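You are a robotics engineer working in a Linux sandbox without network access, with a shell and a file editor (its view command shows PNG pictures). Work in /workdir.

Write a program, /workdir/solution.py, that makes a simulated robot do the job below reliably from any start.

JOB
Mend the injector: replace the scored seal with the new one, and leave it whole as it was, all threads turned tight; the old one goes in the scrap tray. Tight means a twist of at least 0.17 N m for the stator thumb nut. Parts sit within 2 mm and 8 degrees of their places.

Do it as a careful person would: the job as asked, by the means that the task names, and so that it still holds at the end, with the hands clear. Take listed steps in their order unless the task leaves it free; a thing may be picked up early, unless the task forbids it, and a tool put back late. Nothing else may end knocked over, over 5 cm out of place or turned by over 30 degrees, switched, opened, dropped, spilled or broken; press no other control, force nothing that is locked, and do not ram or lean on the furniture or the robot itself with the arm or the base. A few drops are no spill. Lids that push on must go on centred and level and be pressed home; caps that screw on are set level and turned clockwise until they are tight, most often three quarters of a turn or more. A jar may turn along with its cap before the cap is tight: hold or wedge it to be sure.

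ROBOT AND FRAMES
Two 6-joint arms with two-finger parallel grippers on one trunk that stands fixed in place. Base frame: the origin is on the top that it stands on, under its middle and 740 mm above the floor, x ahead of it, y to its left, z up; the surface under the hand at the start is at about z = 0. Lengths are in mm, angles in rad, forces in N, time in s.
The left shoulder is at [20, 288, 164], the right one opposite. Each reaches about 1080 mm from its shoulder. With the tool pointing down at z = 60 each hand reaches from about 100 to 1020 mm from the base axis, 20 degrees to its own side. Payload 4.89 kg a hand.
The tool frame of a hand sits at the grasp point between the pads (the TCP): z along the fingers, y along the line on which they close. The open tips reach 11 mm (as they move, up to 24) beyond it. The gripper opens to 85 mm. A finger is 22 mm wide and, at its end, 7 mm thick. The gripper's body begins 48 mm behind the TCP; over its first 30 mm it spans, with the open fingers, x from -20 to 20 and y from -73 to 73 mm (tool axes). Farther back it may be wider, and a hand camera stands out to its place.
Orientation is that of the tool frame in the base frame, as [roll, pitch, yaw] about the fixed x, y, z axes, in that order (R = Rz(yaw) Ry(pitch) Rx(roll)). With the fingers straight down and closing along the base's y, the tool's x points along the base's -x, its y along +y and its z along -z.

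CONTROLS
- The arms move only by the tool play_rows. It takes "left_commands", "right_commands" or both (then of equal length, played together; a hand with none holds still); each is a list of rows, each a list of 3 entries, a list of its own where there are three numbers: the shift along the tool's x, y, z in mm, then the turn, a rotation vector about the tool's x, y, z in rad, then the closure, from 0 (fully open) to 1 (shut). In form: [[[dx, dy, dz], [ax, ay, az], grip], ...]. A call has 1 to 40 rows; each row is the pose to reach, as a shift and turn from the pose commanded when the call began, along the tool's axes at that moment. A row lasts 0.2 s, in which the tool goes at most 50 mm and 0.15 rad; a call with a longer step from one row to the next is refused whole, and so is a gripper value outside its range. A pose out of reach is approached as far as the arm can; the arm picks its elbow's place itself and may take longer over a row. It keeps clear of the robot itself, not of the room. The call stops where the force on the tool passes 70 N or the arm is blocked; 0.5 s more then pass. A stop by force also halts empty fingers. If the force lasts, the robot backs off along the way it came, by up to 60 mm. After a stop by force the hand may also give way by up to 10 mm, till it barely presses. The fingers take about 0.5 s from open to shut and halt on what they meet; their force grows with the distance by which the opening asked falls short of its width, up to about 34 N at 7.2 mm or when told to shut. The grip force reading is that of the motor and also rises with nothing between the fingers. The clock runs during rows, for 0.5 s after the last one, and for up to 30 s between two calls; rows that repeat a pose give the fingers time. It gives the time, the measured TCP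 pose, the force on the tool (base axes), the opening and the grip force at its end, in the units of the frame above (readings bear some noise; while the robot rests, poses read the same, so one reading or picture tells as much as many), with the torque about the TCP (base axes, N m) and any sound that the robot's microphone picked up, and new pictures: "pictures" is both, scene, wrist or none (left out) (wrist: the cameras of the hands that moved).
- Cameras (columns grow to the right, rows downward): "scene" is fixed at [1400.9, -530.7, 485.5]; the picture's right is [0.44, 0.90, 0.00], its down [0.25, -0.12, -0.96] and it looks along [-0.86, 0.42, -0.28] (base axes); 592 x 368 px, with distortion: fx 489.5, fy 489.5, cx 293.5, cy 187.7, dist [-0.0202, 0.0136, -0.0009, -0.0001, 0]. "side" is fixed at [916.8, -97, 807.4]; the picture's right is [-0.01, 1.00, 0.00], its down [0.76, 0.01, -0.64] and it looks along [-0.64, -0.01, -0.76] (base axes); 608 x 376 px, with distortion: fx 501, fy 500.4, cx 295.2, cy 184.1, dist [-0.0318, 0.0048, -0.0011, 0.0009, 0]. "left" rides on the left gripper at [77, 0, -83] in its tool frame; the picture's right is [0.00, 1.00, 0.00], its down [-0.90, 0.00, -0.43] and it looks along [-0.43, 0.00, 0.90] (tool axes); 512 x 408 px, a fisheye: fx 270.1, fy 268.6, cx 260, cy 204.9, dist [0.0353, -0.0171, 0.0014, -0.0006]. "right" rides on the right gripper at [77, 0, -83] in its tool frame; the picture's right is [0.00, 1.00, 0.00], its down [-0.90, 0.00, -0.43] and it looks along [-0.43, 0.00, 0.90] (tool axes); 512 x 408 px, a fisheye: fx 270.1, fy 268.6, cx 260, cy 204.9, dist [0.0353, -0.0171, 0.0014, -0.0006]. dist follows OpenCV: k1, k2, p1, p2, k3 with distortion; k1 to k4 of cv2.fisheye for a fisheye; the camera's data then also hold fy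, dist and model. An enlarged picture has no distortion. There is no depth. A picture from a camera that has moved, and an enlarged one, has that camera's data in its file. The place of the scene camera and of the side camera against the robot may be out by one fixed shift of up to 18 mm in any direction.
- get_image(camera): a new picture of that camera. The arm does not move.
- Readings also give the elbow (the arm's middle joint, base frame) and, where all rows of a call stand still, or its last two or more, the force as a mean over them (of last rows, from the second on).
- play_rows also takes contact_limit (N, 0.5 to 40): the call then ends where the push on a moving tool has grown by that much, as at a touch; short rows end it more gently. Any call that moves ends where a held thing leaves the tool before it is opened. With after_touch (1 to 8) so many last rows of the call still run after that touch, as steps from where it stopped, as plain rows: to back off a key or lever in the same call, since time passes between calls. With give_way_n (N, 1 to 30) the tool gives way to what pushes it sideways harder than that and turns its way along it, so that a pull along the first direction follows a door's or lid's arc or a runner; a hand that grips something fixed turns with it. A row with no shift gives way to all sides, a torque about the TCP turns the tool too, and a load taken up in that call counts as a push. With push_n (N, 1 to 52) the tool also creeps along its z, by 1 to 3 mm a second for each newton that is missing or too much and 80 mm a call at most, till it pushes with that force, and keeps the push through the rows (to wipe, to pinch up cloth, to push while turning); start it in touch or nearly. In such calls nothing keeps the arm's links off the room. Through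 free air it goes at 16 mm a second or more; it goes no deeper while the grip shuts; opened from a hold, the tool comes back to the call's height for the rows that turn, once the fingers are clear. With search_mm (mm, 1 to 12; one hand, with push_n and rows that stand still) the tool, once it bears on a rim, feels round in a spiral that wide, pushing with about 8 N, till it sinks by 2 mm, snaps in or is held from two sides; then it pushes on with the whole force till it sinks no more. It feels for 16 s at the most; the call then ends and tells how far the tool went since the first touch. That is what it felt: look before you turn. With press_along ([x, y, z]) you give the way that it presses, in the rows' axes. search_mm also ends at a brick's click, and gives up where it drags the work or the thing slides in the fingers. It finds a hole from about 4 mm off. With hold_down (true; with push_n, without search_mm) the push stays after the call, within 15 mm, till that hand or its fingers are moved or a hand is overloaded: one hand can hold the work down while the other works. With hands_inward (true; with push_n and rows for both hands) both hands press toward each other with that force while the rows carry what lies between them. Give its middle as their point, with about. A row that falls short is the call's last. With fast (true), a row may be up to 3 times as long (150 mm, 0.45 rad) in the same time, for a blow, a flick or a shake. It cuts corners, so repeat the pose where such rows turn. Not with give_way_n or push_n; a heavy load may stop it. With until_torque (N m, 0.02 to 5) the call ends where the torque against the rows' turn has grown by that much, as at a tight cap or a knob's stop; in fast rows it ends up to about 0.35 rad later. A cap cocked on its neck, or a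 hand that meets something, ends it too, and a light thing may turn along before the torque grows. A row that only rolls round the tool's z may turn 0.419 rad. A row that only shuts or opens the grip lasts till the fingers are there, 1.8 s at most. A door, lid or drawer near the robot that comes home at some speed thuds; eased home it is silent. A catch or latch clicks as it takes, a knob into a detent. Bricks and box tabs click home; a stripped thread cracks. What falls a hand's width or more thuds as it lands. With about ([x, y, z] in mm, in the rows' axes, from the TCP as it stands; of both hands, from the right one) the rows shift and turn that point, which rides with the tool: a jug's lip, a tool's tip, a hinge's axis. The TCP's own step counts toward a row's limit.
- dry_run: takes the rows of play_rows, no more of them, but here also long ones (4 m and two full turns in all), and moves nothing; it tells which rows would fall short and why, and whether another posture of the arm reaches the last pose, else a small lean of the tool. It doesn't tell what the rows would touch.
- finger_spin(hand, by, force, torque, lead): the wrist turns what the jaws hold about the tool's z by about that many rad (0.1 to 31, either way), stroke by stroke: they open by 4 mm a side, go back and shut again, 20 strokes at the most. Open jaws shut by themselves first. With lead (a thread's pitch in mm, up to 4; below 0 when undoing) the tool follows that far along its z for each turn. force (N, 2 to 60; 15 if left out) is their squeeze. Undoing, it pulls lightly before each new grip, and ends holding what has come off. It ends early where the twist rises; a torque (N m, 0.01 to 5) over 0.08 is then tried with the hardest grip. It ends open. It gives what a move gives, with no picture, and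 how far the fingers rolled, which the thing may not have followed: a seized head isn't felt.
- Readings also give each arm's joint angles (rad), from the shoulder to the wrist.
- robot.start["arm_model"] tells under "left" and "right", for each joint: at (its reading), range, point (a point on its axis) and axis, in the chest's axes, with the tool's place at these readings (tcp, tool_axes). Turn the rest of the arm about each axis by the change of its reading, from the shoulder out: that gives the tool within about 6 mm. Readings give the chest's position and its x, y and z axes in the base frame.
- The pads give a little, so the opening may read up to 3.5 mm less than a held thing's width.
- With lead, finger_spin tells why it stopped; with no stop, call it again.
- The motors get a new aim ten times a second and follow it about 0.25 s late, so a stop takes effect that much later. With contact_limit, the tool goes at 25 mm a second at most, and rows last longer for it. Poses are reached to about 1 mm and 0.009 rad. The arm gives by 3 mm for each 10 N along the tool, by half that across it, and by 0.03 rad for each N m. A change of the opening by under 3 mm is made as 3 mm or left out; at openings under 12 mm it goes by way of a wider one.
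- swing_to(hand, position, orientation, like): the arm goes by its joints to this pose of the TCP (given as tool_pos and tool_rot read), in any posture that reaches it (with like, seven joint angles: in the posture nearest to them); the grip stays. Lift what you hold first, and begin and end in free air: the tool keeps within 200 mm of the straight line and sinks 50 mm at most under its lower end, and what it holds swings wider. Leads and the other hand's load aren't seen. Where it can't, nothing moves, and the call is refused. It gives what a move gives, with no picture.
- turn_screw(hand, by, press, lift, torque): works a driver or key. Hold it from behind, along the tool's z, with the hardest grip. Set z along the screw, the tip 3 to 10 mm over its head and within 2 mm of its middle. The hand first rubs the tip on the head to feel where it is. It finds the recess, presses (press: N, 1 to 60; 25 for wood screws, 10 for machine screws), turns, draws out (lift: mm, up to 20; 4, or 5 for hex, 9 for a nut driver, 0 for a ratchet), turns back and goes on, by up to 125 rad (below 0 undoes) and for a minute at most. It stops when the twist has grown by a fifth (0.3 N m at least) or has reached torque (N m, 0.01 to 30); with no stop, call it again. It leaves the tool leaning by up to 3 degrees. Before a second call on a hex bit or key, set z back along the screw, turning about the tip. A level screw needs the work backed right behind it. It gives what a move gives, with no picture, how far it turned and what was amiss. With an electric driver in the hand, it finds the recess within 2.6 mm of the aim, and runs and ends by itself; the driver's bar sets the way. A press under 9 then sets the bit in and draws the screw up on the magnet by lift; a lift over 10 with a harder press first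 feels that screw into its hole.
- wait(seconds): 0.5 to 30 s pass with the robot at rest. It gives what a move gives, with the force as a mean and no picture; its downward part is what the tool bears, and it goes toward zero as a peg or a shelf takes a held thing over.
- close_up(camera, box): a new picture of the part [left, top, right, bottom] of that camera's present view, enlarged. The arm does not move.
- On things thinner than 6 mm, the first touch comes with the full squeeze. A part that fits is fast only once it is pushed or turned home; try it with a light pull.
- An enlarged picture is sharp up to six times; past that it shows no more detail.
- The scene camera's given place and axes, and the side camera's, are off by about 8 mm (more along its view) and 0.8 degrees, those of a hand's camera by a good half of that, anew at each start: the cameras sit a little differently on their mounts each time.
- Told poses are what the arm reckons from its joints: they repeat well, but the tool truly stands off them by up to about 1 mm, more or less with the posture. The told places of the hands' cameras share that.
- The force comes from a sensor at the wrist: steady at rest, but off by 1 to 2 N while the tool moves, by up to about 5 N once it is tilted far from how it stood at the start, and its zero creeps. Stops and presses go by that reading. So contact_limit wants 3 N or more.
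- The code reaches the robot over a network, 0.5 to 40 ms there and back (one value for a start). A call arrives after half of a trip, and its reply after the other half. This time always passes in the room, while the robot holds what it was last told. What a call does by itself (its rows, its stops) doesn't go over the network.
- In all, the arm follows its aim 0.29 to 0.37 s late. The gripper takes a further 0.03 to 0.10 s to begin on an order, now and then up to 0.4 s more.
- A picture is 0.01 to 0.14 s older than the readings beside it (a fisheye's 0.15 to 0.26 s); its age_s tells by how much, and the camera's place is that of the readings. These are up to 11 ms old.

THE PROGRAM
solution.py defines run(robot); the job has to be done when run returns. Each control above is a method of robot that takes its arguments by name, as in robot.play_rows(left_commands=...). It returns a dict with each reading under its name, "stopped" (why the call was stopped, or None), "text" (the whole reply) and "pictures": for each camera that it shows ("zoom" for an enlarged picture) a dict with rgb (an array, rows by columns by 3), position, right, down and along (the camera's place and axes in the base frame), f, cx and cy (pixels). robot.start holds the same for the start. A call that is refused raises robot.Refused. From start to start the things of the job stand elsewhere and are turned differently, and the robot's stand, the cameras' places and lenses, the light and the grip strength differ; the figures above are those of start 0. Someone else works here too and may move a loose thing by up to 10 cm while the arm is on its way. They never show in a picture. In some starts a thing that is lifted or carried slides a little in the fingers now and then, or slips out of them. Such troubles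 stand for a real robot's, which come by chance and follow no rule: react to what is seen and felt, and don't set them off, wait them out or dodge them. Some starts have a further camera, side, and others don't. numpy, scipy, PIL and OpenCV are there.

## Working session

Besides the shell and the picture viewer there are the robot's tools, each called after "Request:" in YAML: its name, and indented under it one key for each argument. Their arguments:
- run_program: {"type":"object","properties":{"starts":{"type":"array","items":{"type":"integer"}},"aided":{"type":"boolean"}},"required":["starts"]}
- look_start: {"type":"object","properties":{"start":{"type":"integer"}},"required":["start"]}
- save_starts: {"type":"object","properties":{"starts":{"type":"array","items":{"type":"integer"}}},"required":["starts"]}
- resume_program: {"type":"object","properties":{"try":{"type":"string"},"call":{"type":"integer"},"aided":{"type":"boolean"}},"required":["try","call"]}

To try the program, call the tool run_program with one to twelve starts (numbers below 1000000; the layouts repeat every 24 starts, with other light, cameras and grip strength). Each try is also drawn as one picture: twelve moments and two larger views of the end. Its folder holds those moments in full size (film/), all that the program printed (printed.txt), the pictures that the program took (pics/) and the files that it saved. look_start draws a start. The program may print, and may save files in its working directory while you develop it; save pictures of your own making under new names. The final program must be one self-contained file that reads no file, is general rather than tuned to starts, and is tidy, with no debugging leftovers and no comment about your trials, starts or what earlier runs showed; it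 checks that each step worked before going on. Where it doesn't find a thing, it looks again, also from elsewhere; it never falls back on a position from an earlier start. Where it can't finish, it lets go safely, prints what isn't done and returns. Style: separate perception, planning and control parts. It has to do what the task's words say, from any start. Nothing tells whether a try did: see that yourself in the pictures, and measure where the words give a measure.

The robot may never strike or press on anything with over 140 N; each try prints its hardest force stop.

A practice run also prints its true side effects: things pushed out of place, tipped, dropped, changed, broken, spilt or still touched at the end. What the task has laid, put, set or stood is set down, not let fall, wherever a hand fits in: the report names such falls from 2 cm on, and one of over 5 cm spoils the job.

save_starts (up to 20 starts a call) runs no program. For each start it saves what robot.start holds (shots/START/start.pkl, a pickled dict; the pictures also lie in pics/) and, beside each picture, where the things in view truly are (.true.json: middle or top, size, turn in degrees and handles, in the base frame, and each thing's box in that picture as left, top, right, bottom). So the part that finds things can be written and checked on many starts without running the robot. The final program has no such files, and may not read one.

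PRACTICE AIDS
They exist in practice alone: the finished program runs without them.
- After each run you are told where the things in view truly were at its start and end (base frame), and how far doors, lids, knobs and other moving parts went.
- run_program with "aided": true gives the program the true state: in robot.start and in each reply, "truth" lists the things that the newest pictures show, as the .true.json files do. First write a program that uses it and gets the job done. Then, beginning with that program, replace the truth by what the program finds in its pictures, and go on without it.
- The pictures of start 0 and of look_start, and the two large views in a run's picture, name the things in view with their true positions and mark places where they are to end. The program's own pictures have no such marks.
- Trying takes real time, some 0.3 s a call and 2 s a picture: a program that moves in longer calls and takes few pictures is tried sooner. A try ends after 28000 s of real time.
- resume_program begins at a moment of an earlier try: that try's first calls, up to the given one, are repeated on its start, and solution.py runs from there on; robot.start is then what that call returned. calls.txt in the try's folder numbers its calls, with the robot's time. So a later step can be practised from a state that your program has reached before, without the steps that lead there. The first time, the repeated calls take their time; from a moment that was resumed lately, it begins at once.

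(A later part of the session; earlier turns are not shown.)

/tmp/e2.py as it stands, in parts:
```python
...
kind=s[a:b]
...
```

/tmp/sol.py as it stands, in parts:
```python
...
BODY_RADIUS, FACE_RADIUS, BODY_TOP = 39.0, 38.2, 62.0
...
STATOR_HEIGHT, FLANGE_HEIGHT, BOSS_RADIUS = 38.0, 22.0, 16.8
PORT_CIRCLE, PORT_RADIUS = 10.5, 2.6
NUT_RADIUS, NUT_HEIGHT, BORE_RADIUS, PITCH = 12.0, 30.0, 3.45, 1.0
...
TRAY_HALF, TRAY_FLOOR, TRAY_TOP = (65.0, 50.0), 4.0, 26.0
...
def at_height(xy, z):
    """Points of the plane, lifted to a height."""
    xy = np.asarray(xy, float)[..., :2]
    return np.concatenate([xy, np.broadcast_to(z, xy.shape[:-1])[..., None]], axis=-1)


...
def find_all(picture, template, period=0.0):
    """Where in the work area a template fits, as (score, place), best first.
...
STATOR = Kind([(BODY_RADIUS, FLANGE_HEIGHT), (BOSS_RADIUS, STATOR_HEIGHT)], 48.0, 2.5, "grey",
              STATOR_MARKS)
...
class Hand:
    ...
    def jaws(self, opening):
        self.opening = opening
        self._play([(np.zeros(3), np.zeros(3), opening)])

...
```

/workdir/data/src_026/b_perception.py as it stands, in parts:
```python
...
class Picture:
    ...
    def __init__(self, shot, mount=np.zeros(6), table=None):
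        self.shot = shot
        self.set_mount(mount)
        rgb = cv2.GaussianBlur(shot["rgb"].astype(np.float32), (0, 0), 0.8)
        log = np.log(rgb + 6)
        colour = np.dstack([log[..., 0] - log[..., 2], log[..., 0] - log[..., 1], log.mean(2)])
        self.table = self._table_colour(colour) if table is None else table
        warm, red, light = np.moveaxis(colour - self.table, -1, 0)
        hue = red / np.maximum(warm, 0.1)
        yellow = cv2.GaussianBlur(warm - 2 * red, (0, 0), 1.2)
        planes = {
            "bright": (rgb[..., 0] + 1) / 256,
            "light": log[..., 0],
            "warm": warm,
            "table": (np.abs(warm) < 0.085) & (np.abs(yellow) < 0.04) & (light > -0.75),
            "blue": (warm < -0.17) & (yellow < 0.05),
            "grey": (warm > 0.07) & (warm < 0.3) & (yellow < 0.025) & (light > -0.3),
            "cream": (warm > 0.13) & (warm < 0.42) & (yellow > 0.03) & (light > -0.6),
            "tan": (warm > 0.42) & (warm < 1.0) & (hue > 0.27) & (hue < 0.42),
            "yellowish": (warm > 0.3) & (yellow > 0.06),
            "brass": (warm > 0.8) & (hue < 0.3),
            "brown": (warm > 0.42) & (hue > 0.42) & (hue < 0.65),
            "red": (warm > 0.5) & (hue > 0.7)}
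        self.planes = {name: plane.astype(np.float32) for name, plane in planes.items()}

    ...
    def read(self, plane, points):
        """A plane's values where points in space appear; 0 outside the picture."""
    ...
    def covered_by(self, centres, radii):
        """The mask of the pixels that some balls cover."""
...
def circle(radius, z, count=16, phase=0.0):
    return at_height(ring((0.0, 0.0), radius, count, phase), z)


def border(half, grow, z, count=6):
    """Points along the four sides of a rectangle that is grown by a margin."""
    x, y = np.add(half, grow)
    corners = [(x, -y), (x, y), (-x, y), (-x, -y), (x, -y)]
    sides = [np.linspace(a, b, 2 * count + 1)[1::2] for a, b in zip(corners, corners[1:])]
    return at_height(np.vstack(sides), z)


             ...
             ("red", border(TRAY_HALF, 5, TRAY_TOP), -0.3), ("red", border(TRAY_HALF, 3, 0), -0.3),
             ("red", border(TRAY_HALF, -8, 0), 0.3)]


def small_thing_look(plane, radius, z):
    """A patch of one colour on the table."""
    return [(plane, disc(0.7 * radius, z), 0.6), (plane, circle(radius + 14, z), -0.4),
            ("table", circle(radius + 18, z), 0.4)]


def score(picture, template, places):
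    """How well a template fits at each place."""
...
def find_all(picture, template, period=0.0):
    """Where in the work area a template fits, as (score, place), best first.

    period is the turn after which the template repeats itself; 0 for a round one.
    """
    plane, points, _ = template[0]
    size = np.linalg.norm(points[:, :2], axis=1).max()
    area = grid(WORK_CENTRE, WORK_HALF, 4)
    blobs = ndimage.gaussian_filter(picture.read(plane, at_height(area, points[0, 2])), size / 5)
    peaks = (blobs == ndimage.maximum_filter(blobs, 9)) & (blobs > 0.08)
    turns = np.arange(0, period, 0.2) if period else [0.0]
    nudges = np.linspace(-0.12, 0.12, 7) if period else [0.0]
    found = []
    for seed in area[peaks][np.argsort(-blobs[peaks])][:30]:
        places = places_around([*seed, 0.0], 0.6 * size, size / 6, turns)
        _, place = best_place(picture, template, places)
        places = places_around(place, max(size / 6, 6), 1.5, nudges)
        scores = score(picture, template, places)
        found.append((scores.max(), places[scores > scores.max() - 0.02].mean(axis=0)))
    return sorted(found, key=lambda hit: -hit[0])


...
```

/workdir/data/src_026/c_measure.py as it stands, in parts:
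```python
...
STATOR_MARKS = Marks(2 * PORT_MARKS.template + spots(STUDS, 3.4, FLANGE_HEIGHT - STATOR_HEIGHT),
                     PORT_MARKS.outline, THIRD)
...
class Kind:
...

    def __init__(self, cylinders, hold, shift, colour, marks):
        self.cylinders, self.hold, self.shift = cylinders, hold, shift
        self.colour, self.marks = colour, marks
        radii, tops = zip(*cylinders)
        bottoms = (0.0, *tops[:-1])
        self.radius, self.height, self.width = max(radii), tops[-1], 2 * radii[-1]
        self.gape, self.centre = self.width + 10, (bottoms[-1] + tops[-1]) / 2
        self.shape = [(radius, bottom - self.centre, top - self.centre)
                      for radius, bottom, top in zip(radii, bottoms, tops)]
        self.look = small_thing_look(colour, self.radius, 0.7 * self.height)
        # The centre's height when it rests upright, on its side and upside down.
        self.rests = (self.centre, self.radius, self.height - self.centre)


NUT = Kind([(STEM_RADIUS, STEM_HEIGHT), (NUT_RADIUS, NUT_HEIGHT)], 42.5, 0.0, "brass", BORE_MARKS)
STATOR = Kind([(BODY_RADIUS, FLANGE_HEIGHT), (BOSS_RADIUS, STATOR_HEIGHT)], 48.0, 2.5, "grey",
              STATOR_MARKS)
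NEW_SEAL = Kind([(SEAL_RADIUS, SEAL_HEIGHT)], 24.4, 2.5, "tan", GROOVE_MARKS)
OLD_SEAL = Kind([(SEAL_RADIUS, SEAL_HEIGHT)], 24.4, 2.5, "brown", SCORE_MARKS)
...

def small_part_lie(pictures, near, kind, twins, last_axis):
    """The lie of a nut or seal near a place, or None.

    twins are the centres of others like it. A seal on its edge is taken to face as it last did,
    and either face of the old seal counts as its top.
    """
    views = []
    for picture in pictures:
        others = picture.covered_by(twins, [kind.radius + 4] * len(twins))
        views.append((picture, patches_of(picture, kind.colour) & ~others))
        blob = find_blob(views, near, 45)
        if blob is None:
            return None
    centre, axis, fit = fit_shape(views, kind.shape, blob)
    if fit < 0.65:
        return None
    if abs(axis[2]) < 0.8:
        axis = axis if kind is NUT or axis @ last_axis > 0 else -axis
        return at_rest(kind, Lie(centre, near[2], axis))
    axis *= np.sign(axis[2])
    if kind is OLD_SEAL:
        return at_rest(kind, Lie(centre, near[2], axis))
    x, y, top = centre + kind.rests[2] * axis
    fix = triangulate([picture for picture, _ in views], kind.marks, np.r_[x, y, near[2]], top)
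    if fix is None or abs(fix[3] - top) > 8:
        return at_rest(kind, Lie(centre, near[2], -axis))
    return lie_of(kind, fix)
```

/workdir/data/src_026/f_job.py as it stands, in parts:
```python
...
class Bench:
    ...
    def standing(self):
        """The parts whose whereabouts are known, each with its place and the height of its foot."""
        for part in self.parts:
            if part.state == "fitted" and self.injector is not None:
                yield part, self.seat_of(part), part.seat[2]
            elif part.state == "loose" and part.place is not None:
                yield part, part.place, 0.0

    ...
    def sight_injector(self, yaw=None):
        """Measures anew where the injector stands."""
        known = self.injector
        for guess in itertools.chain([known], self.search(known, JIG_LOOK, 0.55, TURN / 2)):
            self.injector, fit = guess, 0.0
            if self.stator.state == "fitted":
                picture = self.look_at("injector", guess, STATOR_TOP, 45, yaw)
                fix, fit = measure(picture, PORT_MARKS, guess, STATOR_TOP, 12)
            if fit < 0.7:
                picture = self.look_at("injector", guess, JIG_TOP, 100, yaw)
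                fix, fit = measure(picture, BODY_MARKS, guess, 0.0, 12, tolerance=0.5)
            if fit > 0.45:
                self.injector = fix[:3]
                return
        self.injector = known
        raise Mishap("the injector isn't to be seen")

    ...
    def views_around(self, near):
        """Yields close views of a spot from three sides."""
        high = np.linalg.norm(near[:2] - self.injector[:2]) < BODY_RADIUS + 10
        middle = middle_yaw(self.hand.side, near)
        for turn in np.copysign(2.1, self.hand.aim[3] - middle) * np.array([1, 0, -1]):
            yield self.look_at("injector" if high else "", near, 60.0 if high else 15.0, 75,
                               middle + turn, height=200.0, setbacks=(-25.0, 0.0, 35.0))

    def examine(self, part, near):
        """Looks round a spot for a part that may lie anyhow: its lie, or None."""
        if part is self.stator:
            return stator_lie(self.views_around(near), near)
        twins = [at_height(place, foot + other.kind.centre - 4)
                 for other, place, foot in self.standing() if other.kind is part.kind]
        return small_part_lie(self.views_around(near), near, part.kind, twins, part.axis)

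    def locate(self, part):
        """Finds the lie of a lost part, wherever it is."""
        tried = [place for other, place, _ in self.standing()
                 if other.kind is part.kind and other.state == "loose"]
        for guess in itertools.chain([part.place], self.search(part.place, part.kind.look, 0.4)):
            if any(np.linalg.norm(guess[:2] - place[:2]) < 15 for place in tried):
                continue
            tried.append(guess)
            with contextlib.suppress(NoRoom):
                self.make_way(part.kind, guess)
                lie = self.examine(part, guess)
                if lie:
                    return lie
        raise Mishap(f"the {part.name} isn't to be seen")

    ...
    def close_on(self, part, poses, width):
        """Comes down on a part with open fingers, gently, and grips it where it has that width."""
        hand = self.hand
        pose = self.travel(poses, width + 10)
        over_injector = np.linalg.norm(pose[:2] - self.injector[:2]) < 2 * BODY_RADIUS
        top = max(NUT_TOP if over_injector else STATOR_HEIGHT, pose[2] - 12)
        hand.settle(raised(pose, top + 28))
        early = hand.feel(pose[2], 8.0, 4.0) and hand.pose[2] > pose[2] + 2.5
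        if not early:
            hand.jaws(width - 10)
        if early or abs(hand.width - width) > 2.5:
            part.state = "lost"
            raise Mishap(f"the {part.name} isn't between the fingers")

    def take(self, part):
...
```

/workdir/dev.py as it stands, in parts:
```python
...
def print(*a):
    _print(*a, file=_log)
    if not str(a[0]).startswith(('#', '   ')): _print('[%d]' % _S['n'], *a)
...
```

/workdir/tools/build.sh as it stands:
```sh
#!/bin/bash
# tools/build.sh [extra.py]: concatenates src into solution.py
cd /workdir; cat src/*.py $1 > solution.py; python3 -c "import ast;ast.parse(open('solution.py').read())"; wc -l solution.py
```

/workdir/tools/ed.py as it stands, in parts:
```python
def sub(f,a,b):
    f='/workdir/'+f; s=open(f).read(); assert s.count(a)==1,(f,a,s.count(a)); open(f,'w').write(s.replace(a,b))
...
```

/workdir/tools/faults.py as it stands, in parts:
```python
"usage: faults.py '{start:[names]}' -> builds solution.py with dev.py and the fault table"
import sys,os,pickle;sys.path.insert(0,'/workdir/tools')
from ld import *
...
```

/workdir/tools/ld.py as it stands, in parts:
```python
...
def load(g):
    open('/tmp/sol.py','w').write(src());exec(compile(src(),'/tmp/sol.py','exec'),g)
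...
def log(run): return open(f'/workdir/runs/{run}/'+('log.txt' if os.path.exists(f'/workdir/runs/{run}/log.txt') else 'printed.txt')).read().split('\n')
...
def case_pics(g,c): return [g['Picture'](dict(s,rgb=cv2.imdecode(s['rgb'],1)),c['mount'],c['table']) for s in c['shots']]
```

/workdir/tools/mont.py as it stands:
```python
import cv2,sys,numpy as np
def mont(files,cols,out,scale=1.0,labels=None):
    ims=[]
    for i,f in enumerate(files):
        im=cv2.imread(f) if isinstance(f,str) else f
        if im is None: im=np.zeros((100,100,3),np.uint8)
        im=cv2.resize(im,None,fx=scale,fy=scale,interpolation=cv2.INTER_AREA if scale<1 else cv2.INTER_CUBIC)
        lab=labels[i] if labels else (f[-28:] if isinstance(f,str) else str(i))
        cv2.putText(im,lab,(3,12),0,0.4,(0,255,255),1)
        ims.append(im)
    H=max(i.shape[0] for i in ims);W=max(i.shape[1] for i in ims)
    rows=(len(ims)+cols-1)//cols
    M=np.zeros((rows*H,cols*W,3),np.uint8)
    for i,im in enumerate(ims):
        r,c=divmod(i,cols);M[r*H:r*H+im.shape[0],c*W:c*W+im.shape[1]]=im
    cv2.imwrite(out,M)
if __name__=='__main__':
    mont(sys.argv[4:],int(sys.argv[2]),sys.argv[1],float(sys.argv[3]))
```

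```bash
cd /workdir && cat tools/ed.py && cat > /tmp/e.py <<'E'
import sys; sys.path.insert(0,'/workdir/tools')
from ed import *
sub('b_perception.py','''            "light": log[..., 0],
''','''            "light": log[..., 0],
            "relief": np.clip(25 * (log - cv2.GaussianBlur(log, (0, 0), 3))[..., 0], -1, 1),
''')
sub('b_perception.py','''             ("red", border(TRAY_HALF, -8, 0), 0.3)]
''','''             ("red", border(TRAY_HALF, -8, 0), 0.3)]
STATOR_LOOK = [("relief", circle(BODY_RADIUS - 3, FLANGE_HEIGHT, 24), 0.28),
               ("relief", circle(BODY_RADIUS + 3, FLANGE_HEIGHT, 24), -0.28),
               ("relief", circle(PORT_CIRCLE, STATOR_HEIGHT, 24), -0.12),
               ("relief", circle(2, STATOR_HEIGHT, 4), 0.12)]
''')
sub('b_perception.py','''    blobs = ndimage.gaussian_filter(picture.read(plane, at_height(area, points[0, 2])), size / 5)
    peaks = (blobs == ndimage.maximum_filter(blobs, 9)) & (blobs > 0.08)
''','''    if plane == "relief":   # a thing without a colour of its own has to be tried everywhere
        hints = score(picture, template, at_height(area, 0).reshape(-1, 3)).reshape(area.shape[:2])
    else:
        hints = picture.read(plane, at_height(area, points[0, 2]))
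        hints = ndimage.gaussian_filter(hints, size / 5)
    peaks = (hints == ndimage.maximum_filter(hints, 9)) & (hints > 0.08)
''')
sub('b_perception.py','np.argsort(-blobs[peaks])','np.argsort(-hints[peaks])')
sub('c_measure.py','''        self.look = small_thing_look(colour, self.radius, 0.7 * self.height)
''','''        self.look = look or small_thing_look(colour, self.radius, 0.7 * self.height)
''')
sub('c_measure.py','def __init__(self, cylinders, hold, shift, colour, marks):','def __init__(self, cylinders, hold, shift, colour, marks, look=None):')
sub('c_measure.py','''              STATOR_MARKS)
NEW''','''              STATOR_MARKS, STATOR_LOOK)
NEW''')
sub('c_measure.py','def small_part_lie(pictures, near, kind, twins, last_axis):','def small_part_lie(pictures, near, kind, nuts, last_axis):')
sub('c_measure.py','''    twins are the centres of others like it. A seal on its edge is taken to face as it last did,
    and either face of the old seal counts as its top.''','''    nuts are the centres of other nuts, which it isn't to be mistaken for. A seal on its edge is
    taken to face as it last did, and either face of the old seal counts as its top.''')
sub('c_measure.py','picture.covered_by(twins, [kind.radius + 4] * len(twins))','picture.covered_by(nuts, [NUT_RADIUS + 4] * len(nuts))')
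sub('c_measure.py','if fit < 0.65:','if fit < 0.7:')
sub('f_job.py','''        twins = [at_height(place, foot + other.kind.centre - 4)
                 for other, place, foot in self.standing() if other.kind is part.kind]
        return small_part_lie(self.views_around(near), near, part.kind, twins, part.axis)''','''        nuts = [at_height(place, foot + NUT.centre - 4)
                for other, place, foot in self.standing() if other.kind is NUT]
        return small_part_lie(self.views_around(near), near, part.kind, nuts, part.axis)''')
sub('f_job.py','''        tried = [place for other, place, _ in self.standing()
                 if other.kind is part.kind and other.state == "loose"]
''','''        tried = [nut.place for nut in self.nuts if nut.state == "loose"]
''')
sub('f_job.py','''        if early or abs(hand.width - width) > 2.5:
            part.state = "lost"
''','''        if early or abs(hand.width - width) > 2.5:
            hand.jaws(width + 10)
            part.state = "lost"
''')
E
python3 /tmp/e.py && python3 tools/lint.py; grep -n "twins" -r tools dev.py | head; cat dev.py; cat tools/faults.py
```

```text
def sub(f,a,b):
    f='/workdir/'+f; s=open(f).read(); assert s.count(a)==1,(f,a,s.count(a)); open(f,'w').write(s.replace(a,b))
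def cut(f,a,b,new):
    f='/workdir/'+f; s=open(f).read(); i=s.index(a); j=s.index(b,i) if b else len(s); open(f,'w').write(s[:i]+new+s[j:])


# ---- dev logging (not part of the final program)
import time as _t, pickle as _pk, sys as _sys
np.set_printoptions(precision=2, suppress=True, linewidth=200)
_log = open('log.txt', 'w', buffering=1); _print = print
def print(*a):
    _print(*a, file=_log)
    if not str(a[0]).startswith(('#', '   ')): _print('[%d]' % _S['n'], *a)
_run, _measure, _cal = run, measure, calibrate
_N = {id(v): k for k, v in list(globals().items()) if k.endswith('_MARKS')}
_S = dict(n=0, clock=0, pics=0)
def measure(picture, marks, guess, height, reach, *a, **k):
    fix, fit = _measure(picture, marks, guess, height, reach, *a, **k)
    print('   measure', _N.get(id(marks)), 'guess', np.array(guess), '%.1f' % height, '->', fix[:4], np.round(fix[4:] * 1000), 'fit %.2f' % fit)
    return fix, fit
def calibrate(*a):
    r = _cal(*a); print('   calibrate', *r); return r
import re as _re
_fs = fit_shape
def fit_shape(*a):
    r = _fs(*a); print('   fit_shape blob', a[2], '->', *r); return r
def _fault(s, where, k):
    h = 'left' if 'left_commands' in k else 'right'; rows = k[h + '_commands']
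    for f in _S['faults']:
        if f[1] > 0 and _re.search(f[0], where):
            last = _S['last']; R = Rotation.from_euler('xyz', last[h + '_tool_rot']).as_matrix(); z0 = last[h + '_tool_pos'][2]
            if last[h + '_grip_force'] < 10 or last[h + '_grip_width'] < 5: continue
            hit = [i for i, r in enumerate(rows) if (z0 + (R @ r[0])[2] - f[2]) * (z0 - f[2]) <= 0] if f[2] else [len(rows) // 2]
            if not hit: continue
            f[1] -= 1
            if f[1]: continue
            i = hit[0]; end = list(rows[i]); g = end[2]
            if f[2]: end[0] = [float(v) for v in np.array(end[0]) * (f[2] - z0) / (R @ end[0])[2]]
            wide = 1 - (last[h + '_grip_width'] + 6) / 85
            side = [float(v) for v in np.add(end[0], [f[3] if len(f) > 3 else 0, 0, 0])]
            tilt = [end[1][0], end[1][1] + (f[4] if len(f) > 4 else 0), end[1][2]]; half = [float(v) for v in np.mean([tilt, end[1]], 0)]
            r = s.r.play_rows(**{h + '_commands': rows[:i] + [end, [side, half, g], [side, tilt, g], [side, tilt, g]] + 3 * [[side, tilt, wide]] + [[end[0], half, wide], [end[0], end[1], wide], end]})
            print('FAULT', f, where)
            return dict(r, stopped='injected: the held thing left the tool')
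class _Spy:
    def __init__(s, robot): s.r = robot; s.start = robot.start; s.Refused = robot.Refused
    def __getattr__(s, name):
        def call(**k):
            f = _sys._getframe(1); names = []
            while f and f.f_code.co_name not in ('attempt', 'run'):
                if not f.f_code.co_name.startswith('_'): names.append(f.f_code.co_name)
                f = f.f_back
            where = '<'.join(names); r = _fault(s, where, k) if name == 'play_rows' else None
            if r is None: r = getattr(s.r, name)(**k)
            _S['n'] += 1
            if name == 'play_rows': _S['last'] = r
            if name == 'dry_run':
                if 'short' in r['text']: print('#%d DRY' % _S['n'], where, r['text'][:200])
                return r
            if name == 'play_rows':
                h = 'left' if 'left_commands' in k else 'right'; R = Rotation.from_euler('xyz', r[h + '_tool_rot']).as_matrix()
                extra = ' | '.join(l[:110] for l in r['text'].split('\n') if not l.startswith(('left', 'right', 'chest', 'clock')))
                print('#%d %.0f' % (_S['n'], r['clock']), h[0], where, r[h + '_tool_pos'], '%.0f' % np.degrees(np.arctan2(R[0, 1], -R[1, 1])), 'F', r[h + '_ft_force'], 'Tz', r[h + '_wrist_torque'][2], 'w', r[h + '_grip_width'], r[h + '_grip_force'], extra)
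            else:
                print('#%d' % _S['n'], name, where)
                for c, p in r.get('pictures', {}).items():
                    _pk.dump(dict(p, rgb=cv2.imencode('.png', p['rgb'])[1]), open('p%03d.pkl' % _S['n'], 'wb'))
            return r
        return call
def run(robot):
    t = _t.time(); _S['faults'] = [list(f) for key, fs in _FAULTS for f in fs if np.allclose(key, np.r_[robot.start['left_tool_pos'], robot.start['right_tool_pos']], atol=0.6)]
    try: _run(_Spy(robot))
    finally: print('real %.0f cpu %.0f' % (_t.time() - t, _t.process_time()))
"usage: faults.py '{start:[names]}' -> builds solution.py with dev.py and the fault table"
import sys,os,pickle;sys.path.insert(0,'/workdir/tools')
from ld import *
F=dict(nutlift=lambda n,z,*a:('withdraw<remove_nut',n,z,*a),nutdown=lambda n,z,*a:('lower<set_aside<remove_nut',n,z,*a),
 nutpick=lambda n,z,*a:('withdraw<pick<fit_nut',n,z,*a),nutmate=lambda n,z,*a:('mate<fit_nut',n,z,*a),nutway=lambda n:('travel<lower<set_aside<remove_nut',n,0),
 stlift=lambda z,*a:('pull_off<remove_stator',1,z,*a),stdown=lambda z,*a:('lower<set_aside<remove_stator',1,z,*a),stmate=lambda z,*a:('mate<fit_stator',1,z,*a),
 oldlift=lambda z,*a:('pull_off<scrap',1,z,*a),olddown=lambda z,*a:('lower<scrap',1,z,*a),oldway=lambda:('travel<sight_tray<scrap',1,0),
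 newpick=lambda z,*a:('withdraw<pick<fit_new',1,z,*a),newmate=lambda z,*a:('mate<fit_new',1,z,*a),newway=lambda:('sight_injector<fit_new',1,0))
T=[]
for s,fs in eval(sys.argv[1] if len(sys.argv)>1 else '{}',F).items():
    r=survey(s)[3] if s>=24 else pickle.load(open(f'/workdir/shots/{s}/start.pkl','rb'))
    T.append((list(r['left_tool_pos'])+list(r['right_tool_pos']),fs))
os.system('/workdir/tools/build.sh dev.py');open('/workdir/solution.py','a').write('_FAULTS = %r\n'%T)Traceback (most recent call last):
  File "/tmp/e.py", line 3, in <module>
    sub('b_perception.py','''            "light": log[..., 0],
    ~~~^^^^^^^^^^^^^^^^^^^^^^^^^^^^^^^^^^^^^^^^^^^^^^^^^^^^^^^
    ''','''            "light": log[..., 0],
    ^^^^^^^^^^^^^^^^^^^^^^^^^^^^^^^^^^^^^^^^
                "relief": np.clip(25 * (log - cv2.GaussianBlur(log, (0, 0), 3))[..., 0], -1, 1),
                ^^^^^^^^^^^^^^^^^^^^^^^^^^^^^^^^^^^^^^^^^^^^^^^^^^^^^^^^^^^^^^^^^^^^^^^^^^^^^^^^
    ''')
    ^^^^
  File "/workdir/tools/ed.py", line 2, in sub
    f='/workdir/'+f; s=open(f).read(); assert s.count(a)==1,(f,a,s.count(a)); open(f,'w').write(s.replace(a,b))
                       ~~~~^^^
FileNotFoundError: [Errno 2] No such file or directory: '/workdir/b_perception.py'
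```

```bash
cd /workdir && sed -i "s/^sub('/sub('src\//" /tmp/e.py && python3 /tmp/e.py && python3 tools/lint.py; cat > /tmp/sw4.py <<'E'
import sys,time; sys.path.insert(0,'/workdir/tools')
from ld import *
load(globals())
C=pickle.load(open('data/stator_wide.pkl','rb'))
T=[];F=[]
for c in C:
    p=case_pics(globals(),c)[0]
    hits=find_all(p,STATOR.look)
    T.append(max([0]+[f for f,pl in hits if np.linalg.norm(pl[:2]-c['xy'][:2])<12]))
    F.append(max([0]+[f for f,pl in hits if np.linalg.norm(pl[:2]-c['xy'][:2])>=12]))
print(np.sort(T)[::-1][:45]);print(np.sort(F)[::-1][:15])
E
python3 /tmp/sw4.py; cat tools/t_lie.py
```

```text
unused globals []
unused members []
unknown members {'STEP'}
[0.7  0.7  0.69 0.69 0.69 0.69 0.69 0.69 0.69 0.69 0.69 0.66 0.65 0.65 0.65 0.65 0.65 0.64 0.63 0.63 0.61 0.58 0.57 0.56 0.55 0.55 0.55 0.54 0.53 0.52 0.44 0.39 0.39
 0.35 0.34 0.34 0.34 0.32 0.3  0.29 0.28 0.28 0.27 0.26 0.24]
[0.49 0.45 0.42 0.41 0.41 0.4  0.4  0.4  0.4  0.39 0.39 0.39 0.38 0.38 0.38]
import sys;sys.path.insert(0,'tools')
from ld import *;load(globals())
_f=fit_shape;last=[None]
def fit_shape(*a): last[0]=_f(*a); return last[0]
for i,(k,c) in enumerate(cases().items()):
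    if not eval(sys.argv[1]): continue
    kind=globals()[c['kind']];l=small_part_lie(case_pics(globals(),c),np.r_[c['blob'][:2],0],kind,[],UP)
    print(k[0][-2:],k[1],c['kind'][:3],'sil %.1f'%last[0][0][2],last[0][1],'%.2f'%last[0][2],'->',l and (l.centre[2].round(1),l.axis,at_rest(kind,l).axis[2]))
```

```bash
cd /workdir && timeout 560 python3 tools/t_lie.py True 2>&1 | cut -c1-130 | awk '{print}' | tail -60
```

```text
39 270 OLD sil 16.4 [-0.7  -0.7   0.14] 0.78 -> (np.float64(16.0), array([-0.71, -0.71,  0.  ]), np.float64(0.0))
39 309 OLD sil 16.4 [-0.68 -0.72  0.15] 0.78 -> (np.float64(16.0), array([-0.69, -0.73,  0.  ]), np.float64(0.0))
39 348 OLD sil 16.8 [-0.7  -0.7   0.17] 0.79 -> (np.float64(16.0), array([-0.71, -0.71,  0.  ]), np.float64(0.0))
39 387 OLD sil 16.8 [ 0.7   0.7  -0.17] 0.77 -> (np.float64(16.0), array([-0.71, -0.71,  0.  ]), np.float64(0.0))
40 67 NUT sil 10.0 [ 0.98 -0.18  0.02] 0.96 -> (np.float64(12.0), array([ 0.98, -0.18,  0.  ]), np.float64(0.0))
40 95 NUT sil 22.8 [0. 0. 1.] 0.96 -> (np.float64(22.6), array([-0.  ,  0.02,  1.  ]), np.float64(1.0))
40 227 NEW sil 2.9 [-0.   -0.02  1.  ] 0.97 -> (np.float64(4.5), array([-0., -0., -1.]), np.float64(-1.0))
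40 259 NEW sil 15.2 [-0.23  0.87  0.44] 0.40 -> None
40 270 NEW sil 13.4 [-0.43  0.78 -0.46] 0.38 -> None
40 281 NEW sil 11.9 [0.51 0.77 0.39] 0.40 -> None
40 322 NEW sil 13.0 [-0.47 -0.77 -0.43] 0.40 -> None
40 386 NEW sil 13.4 [-0.43  0.78 -0.47] 0.39 -> None
40 397 NEW sil 9.6 [-0.66 -0.62 -0.42] 0.38 -> None
40 408 NEW sil 14.5 [-0.39  0.85  0.35] 0.38 -> None
40 449 NEW sil 14.5 [-0.53  0.72  0.46] 0.40 -> None
40 460 NEW sil 11.5 [-0.59 -0.7  -0.41] 0.37 -> None
40 526 NEW sil 12.2 [-0.57 -0.7  -0.42] 0.39 -> None
40 537 NEW sil 10.8 [-0.64 -0.64 -0.41] 0.43 -> None
40 548 NEW sil 9.2 [-0.53  0.72 -0.46] 0.38 -> None
40 644 NEW sil 12.2 [-0.61 -0.69 -0.39] 0.38 -> None
40 655 NEW sil 11.1 [-0.64 -0.64 -0.42] 0.39 -> None
40 666 NEW sil 18.2 [-0.33  0.62  0.71] 0.39 -> None
40 707 NEW sil 12.2 [-0.57 -0.7  -0.43] 0.40 -> None
40 718 NEW sil 12.2 [-0.46 -0.78 -0.42] 0.39 -> None
40 784 NEW sil 14.5 [-0.85  0.26 -0.46] 0.38 -> None
40 795 NEW sil 13.8 [-0.38  0.82 -0.43] 0.40 -> None
40 806 NEW sil 7.8 [0.53 0.76 0.39] 0.37 -> None
40 835 NEW sil 13.0 [ 0.45 -0.77  0.45] 0.40 -> None
40 856 NEW sil 12.2 [-0.62 -0.66 -0.43] 0.39 -> None
40 867 NEW sil 11.5 [-0.57 -0.71 -0.42] 0.39 -> None
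40 933 NEW sil 8.5 [-0.56 -0.72 -0.41] 0.50 -> None
40 944 NEW sil 11.5 [-0.62 -0.67 -0.41] 0.40 -> None
40 955 NEW sil 11.5 [-0.56 -0.74 -0.38] 0.41 -> None
40 996 NEW sil 13.0 [ 0.48 -0.78  0.41] 0.39 -> None
40 1007 NEW sil 12.2 [-0.49 -0.77 -0.41] 0.37 -> None
40 1073 NEW sil 11.9 [-0.64 -0.67 -0.38] 0.39 -> None
40 1084 NEW sil 13.0 [-0.62 -0.66 -0.43] 0.40 -> None
40 1095 NEW sil 15.6 [-0.3   0.84  0.45] 0.40 -> None
40 1124 NEW sil 4.0 [0.42 0.88 0.24] 0.41 -> None
40 1145 NEW sil 10.0 [-0.53 -0.72 -0.44] 0.36 -> None
41 153 OLD sil 74.1 [-0.51 -0.33 -0.8 ] 0.93 -> (np.float64(74.1), array([0.51, 0.33, 0.8 ]), np.float64(0.7960462410656581))
42 64 NUT sil 23.9 [-0.02  0.01  1.  ] 0.95 -> (np.float64(23.5), array([-0.01, -0.01,  1.  ]), np.float64(1.0))
42 91 NUT sil 23.6 [-0.02 -0.01  1.  ] 0.95 -> (np.float64(23.4), array([-0.  , -0.02,  1.  ]), np.float64(1.0))
42 196 OLD sil 4.4 [ 0.37 -0.04  0.93] 0.95 -> (np.float64(4.5), array([0., 0., 1.]), np.float64(1.0))
43 228 NEW sil 73.8 [ 0.51 -0.21  0.83] 0.92 -> (np.float64(72.8), array([ 0.35, -0.23,  0.91]), np.float64(0.9056323350534948))
43 252 NEW sil 4.8 [-0.13  0.25  0.96] 0.97 -> (np.float64(3.3), array([-0., -0.,  1.]), np.float64(1.0))
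43 375 NUT sil 10.8 [ 0.17 -0.99  0.  ] 0.95 -> (np.float64(12.0), array([ 0.17, -0.99,  0.  ]), np.float64(0.0))
43 402 NUT sil 5.4 [-0.    0.01  1.  ] 0.95 -> (np.float64(6.0), array([-0., -0., -1.]), np.float64(-1.0))
43 428 NUT sil 11.2 [ 1.   -0.04 -0.01] 0.94 -> (np.float64(12.0), array([ 1.  , -0.04,  0.  ]), np.float64(0.0))
43 464 NUT sil 23.2 [0.01 0.01 1.  ] 0.96 -> (np.float64(22.7), array([-0.01, -0.01,  1.  ]), np.float64(1.0))
45 127 NUT sil 9.3 [-0.47 -0.88 -0.04] 0.96 -> (np.float64(12.0), array([-0.47, -0.88,  0.  ]), np.float64(0.0))
45 160 NUT sil 10.7 [ 0.88  0.47 -0.01] 0.96 -> (np.float64(12.0), array([0.88, 0.47, 0.  ]), np.float64(0.0))
45 185 NUT sil 23.2 [0.01 0.   1.  ] 0.97 -> (np.float64(23.1), array([-0.02,  0.01,  1.  ]), np.float64(1.0))
45 447 NUT sil 10.3 [ 0.99  0.16 -0.01] 0.96 -> (np.float64(12.0), array([0.99, 0.16, 0.  ]), np.float64(0.0))
45 472 NUT sil 10.4 [-0.3  -0.95  0.  ] 0.96 -> (np.float64(12.0), array([-0.3 , -0.95,  0.  ]), np.float64(0.0))
45 498 NUT sil 23.2 [ 0.   -0.02  1.  ] 0.96 -> (np.float64(23.0), array([-0.01, -0.01,  1.  ]), np.float64(1.0))
46 170 OLD sil 5.1 [ 0.32 -0.05  0.95] 0.95 -> (np.float64(4.5), array([0., 0., 1.]), np.float64(1.0))
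46 195 OLD sil 5.5 [0.32 0.05 0.95] 0.95 -> (np.float64(4.5), array([0., 0., 1.]), np.float64(1.0))
47 294 NUT sil 12.2 [-0.8  0.6  0. ] 0.95 -> (np.float64(12.0), array([-0.8,  0.6,  0. ]), np.float64(0.0))
47 321 NUT sil 23.9 [0.02 0.   1.  ] 0.96 -> (np.float64(23.6), array([-0.02, -0.  ,  1.  ]), np.float64(1.0))
```

```bash
cd /workdir && python3 tools/faults.py && rm -rf data/src_027 && cp -r src data/src_027; df -h /workdir | tail -1; du -sh runs
```

```text
2058 solution.py
/dev/vda        252G  4.6G   77G   6% /
2.8G	runs
```

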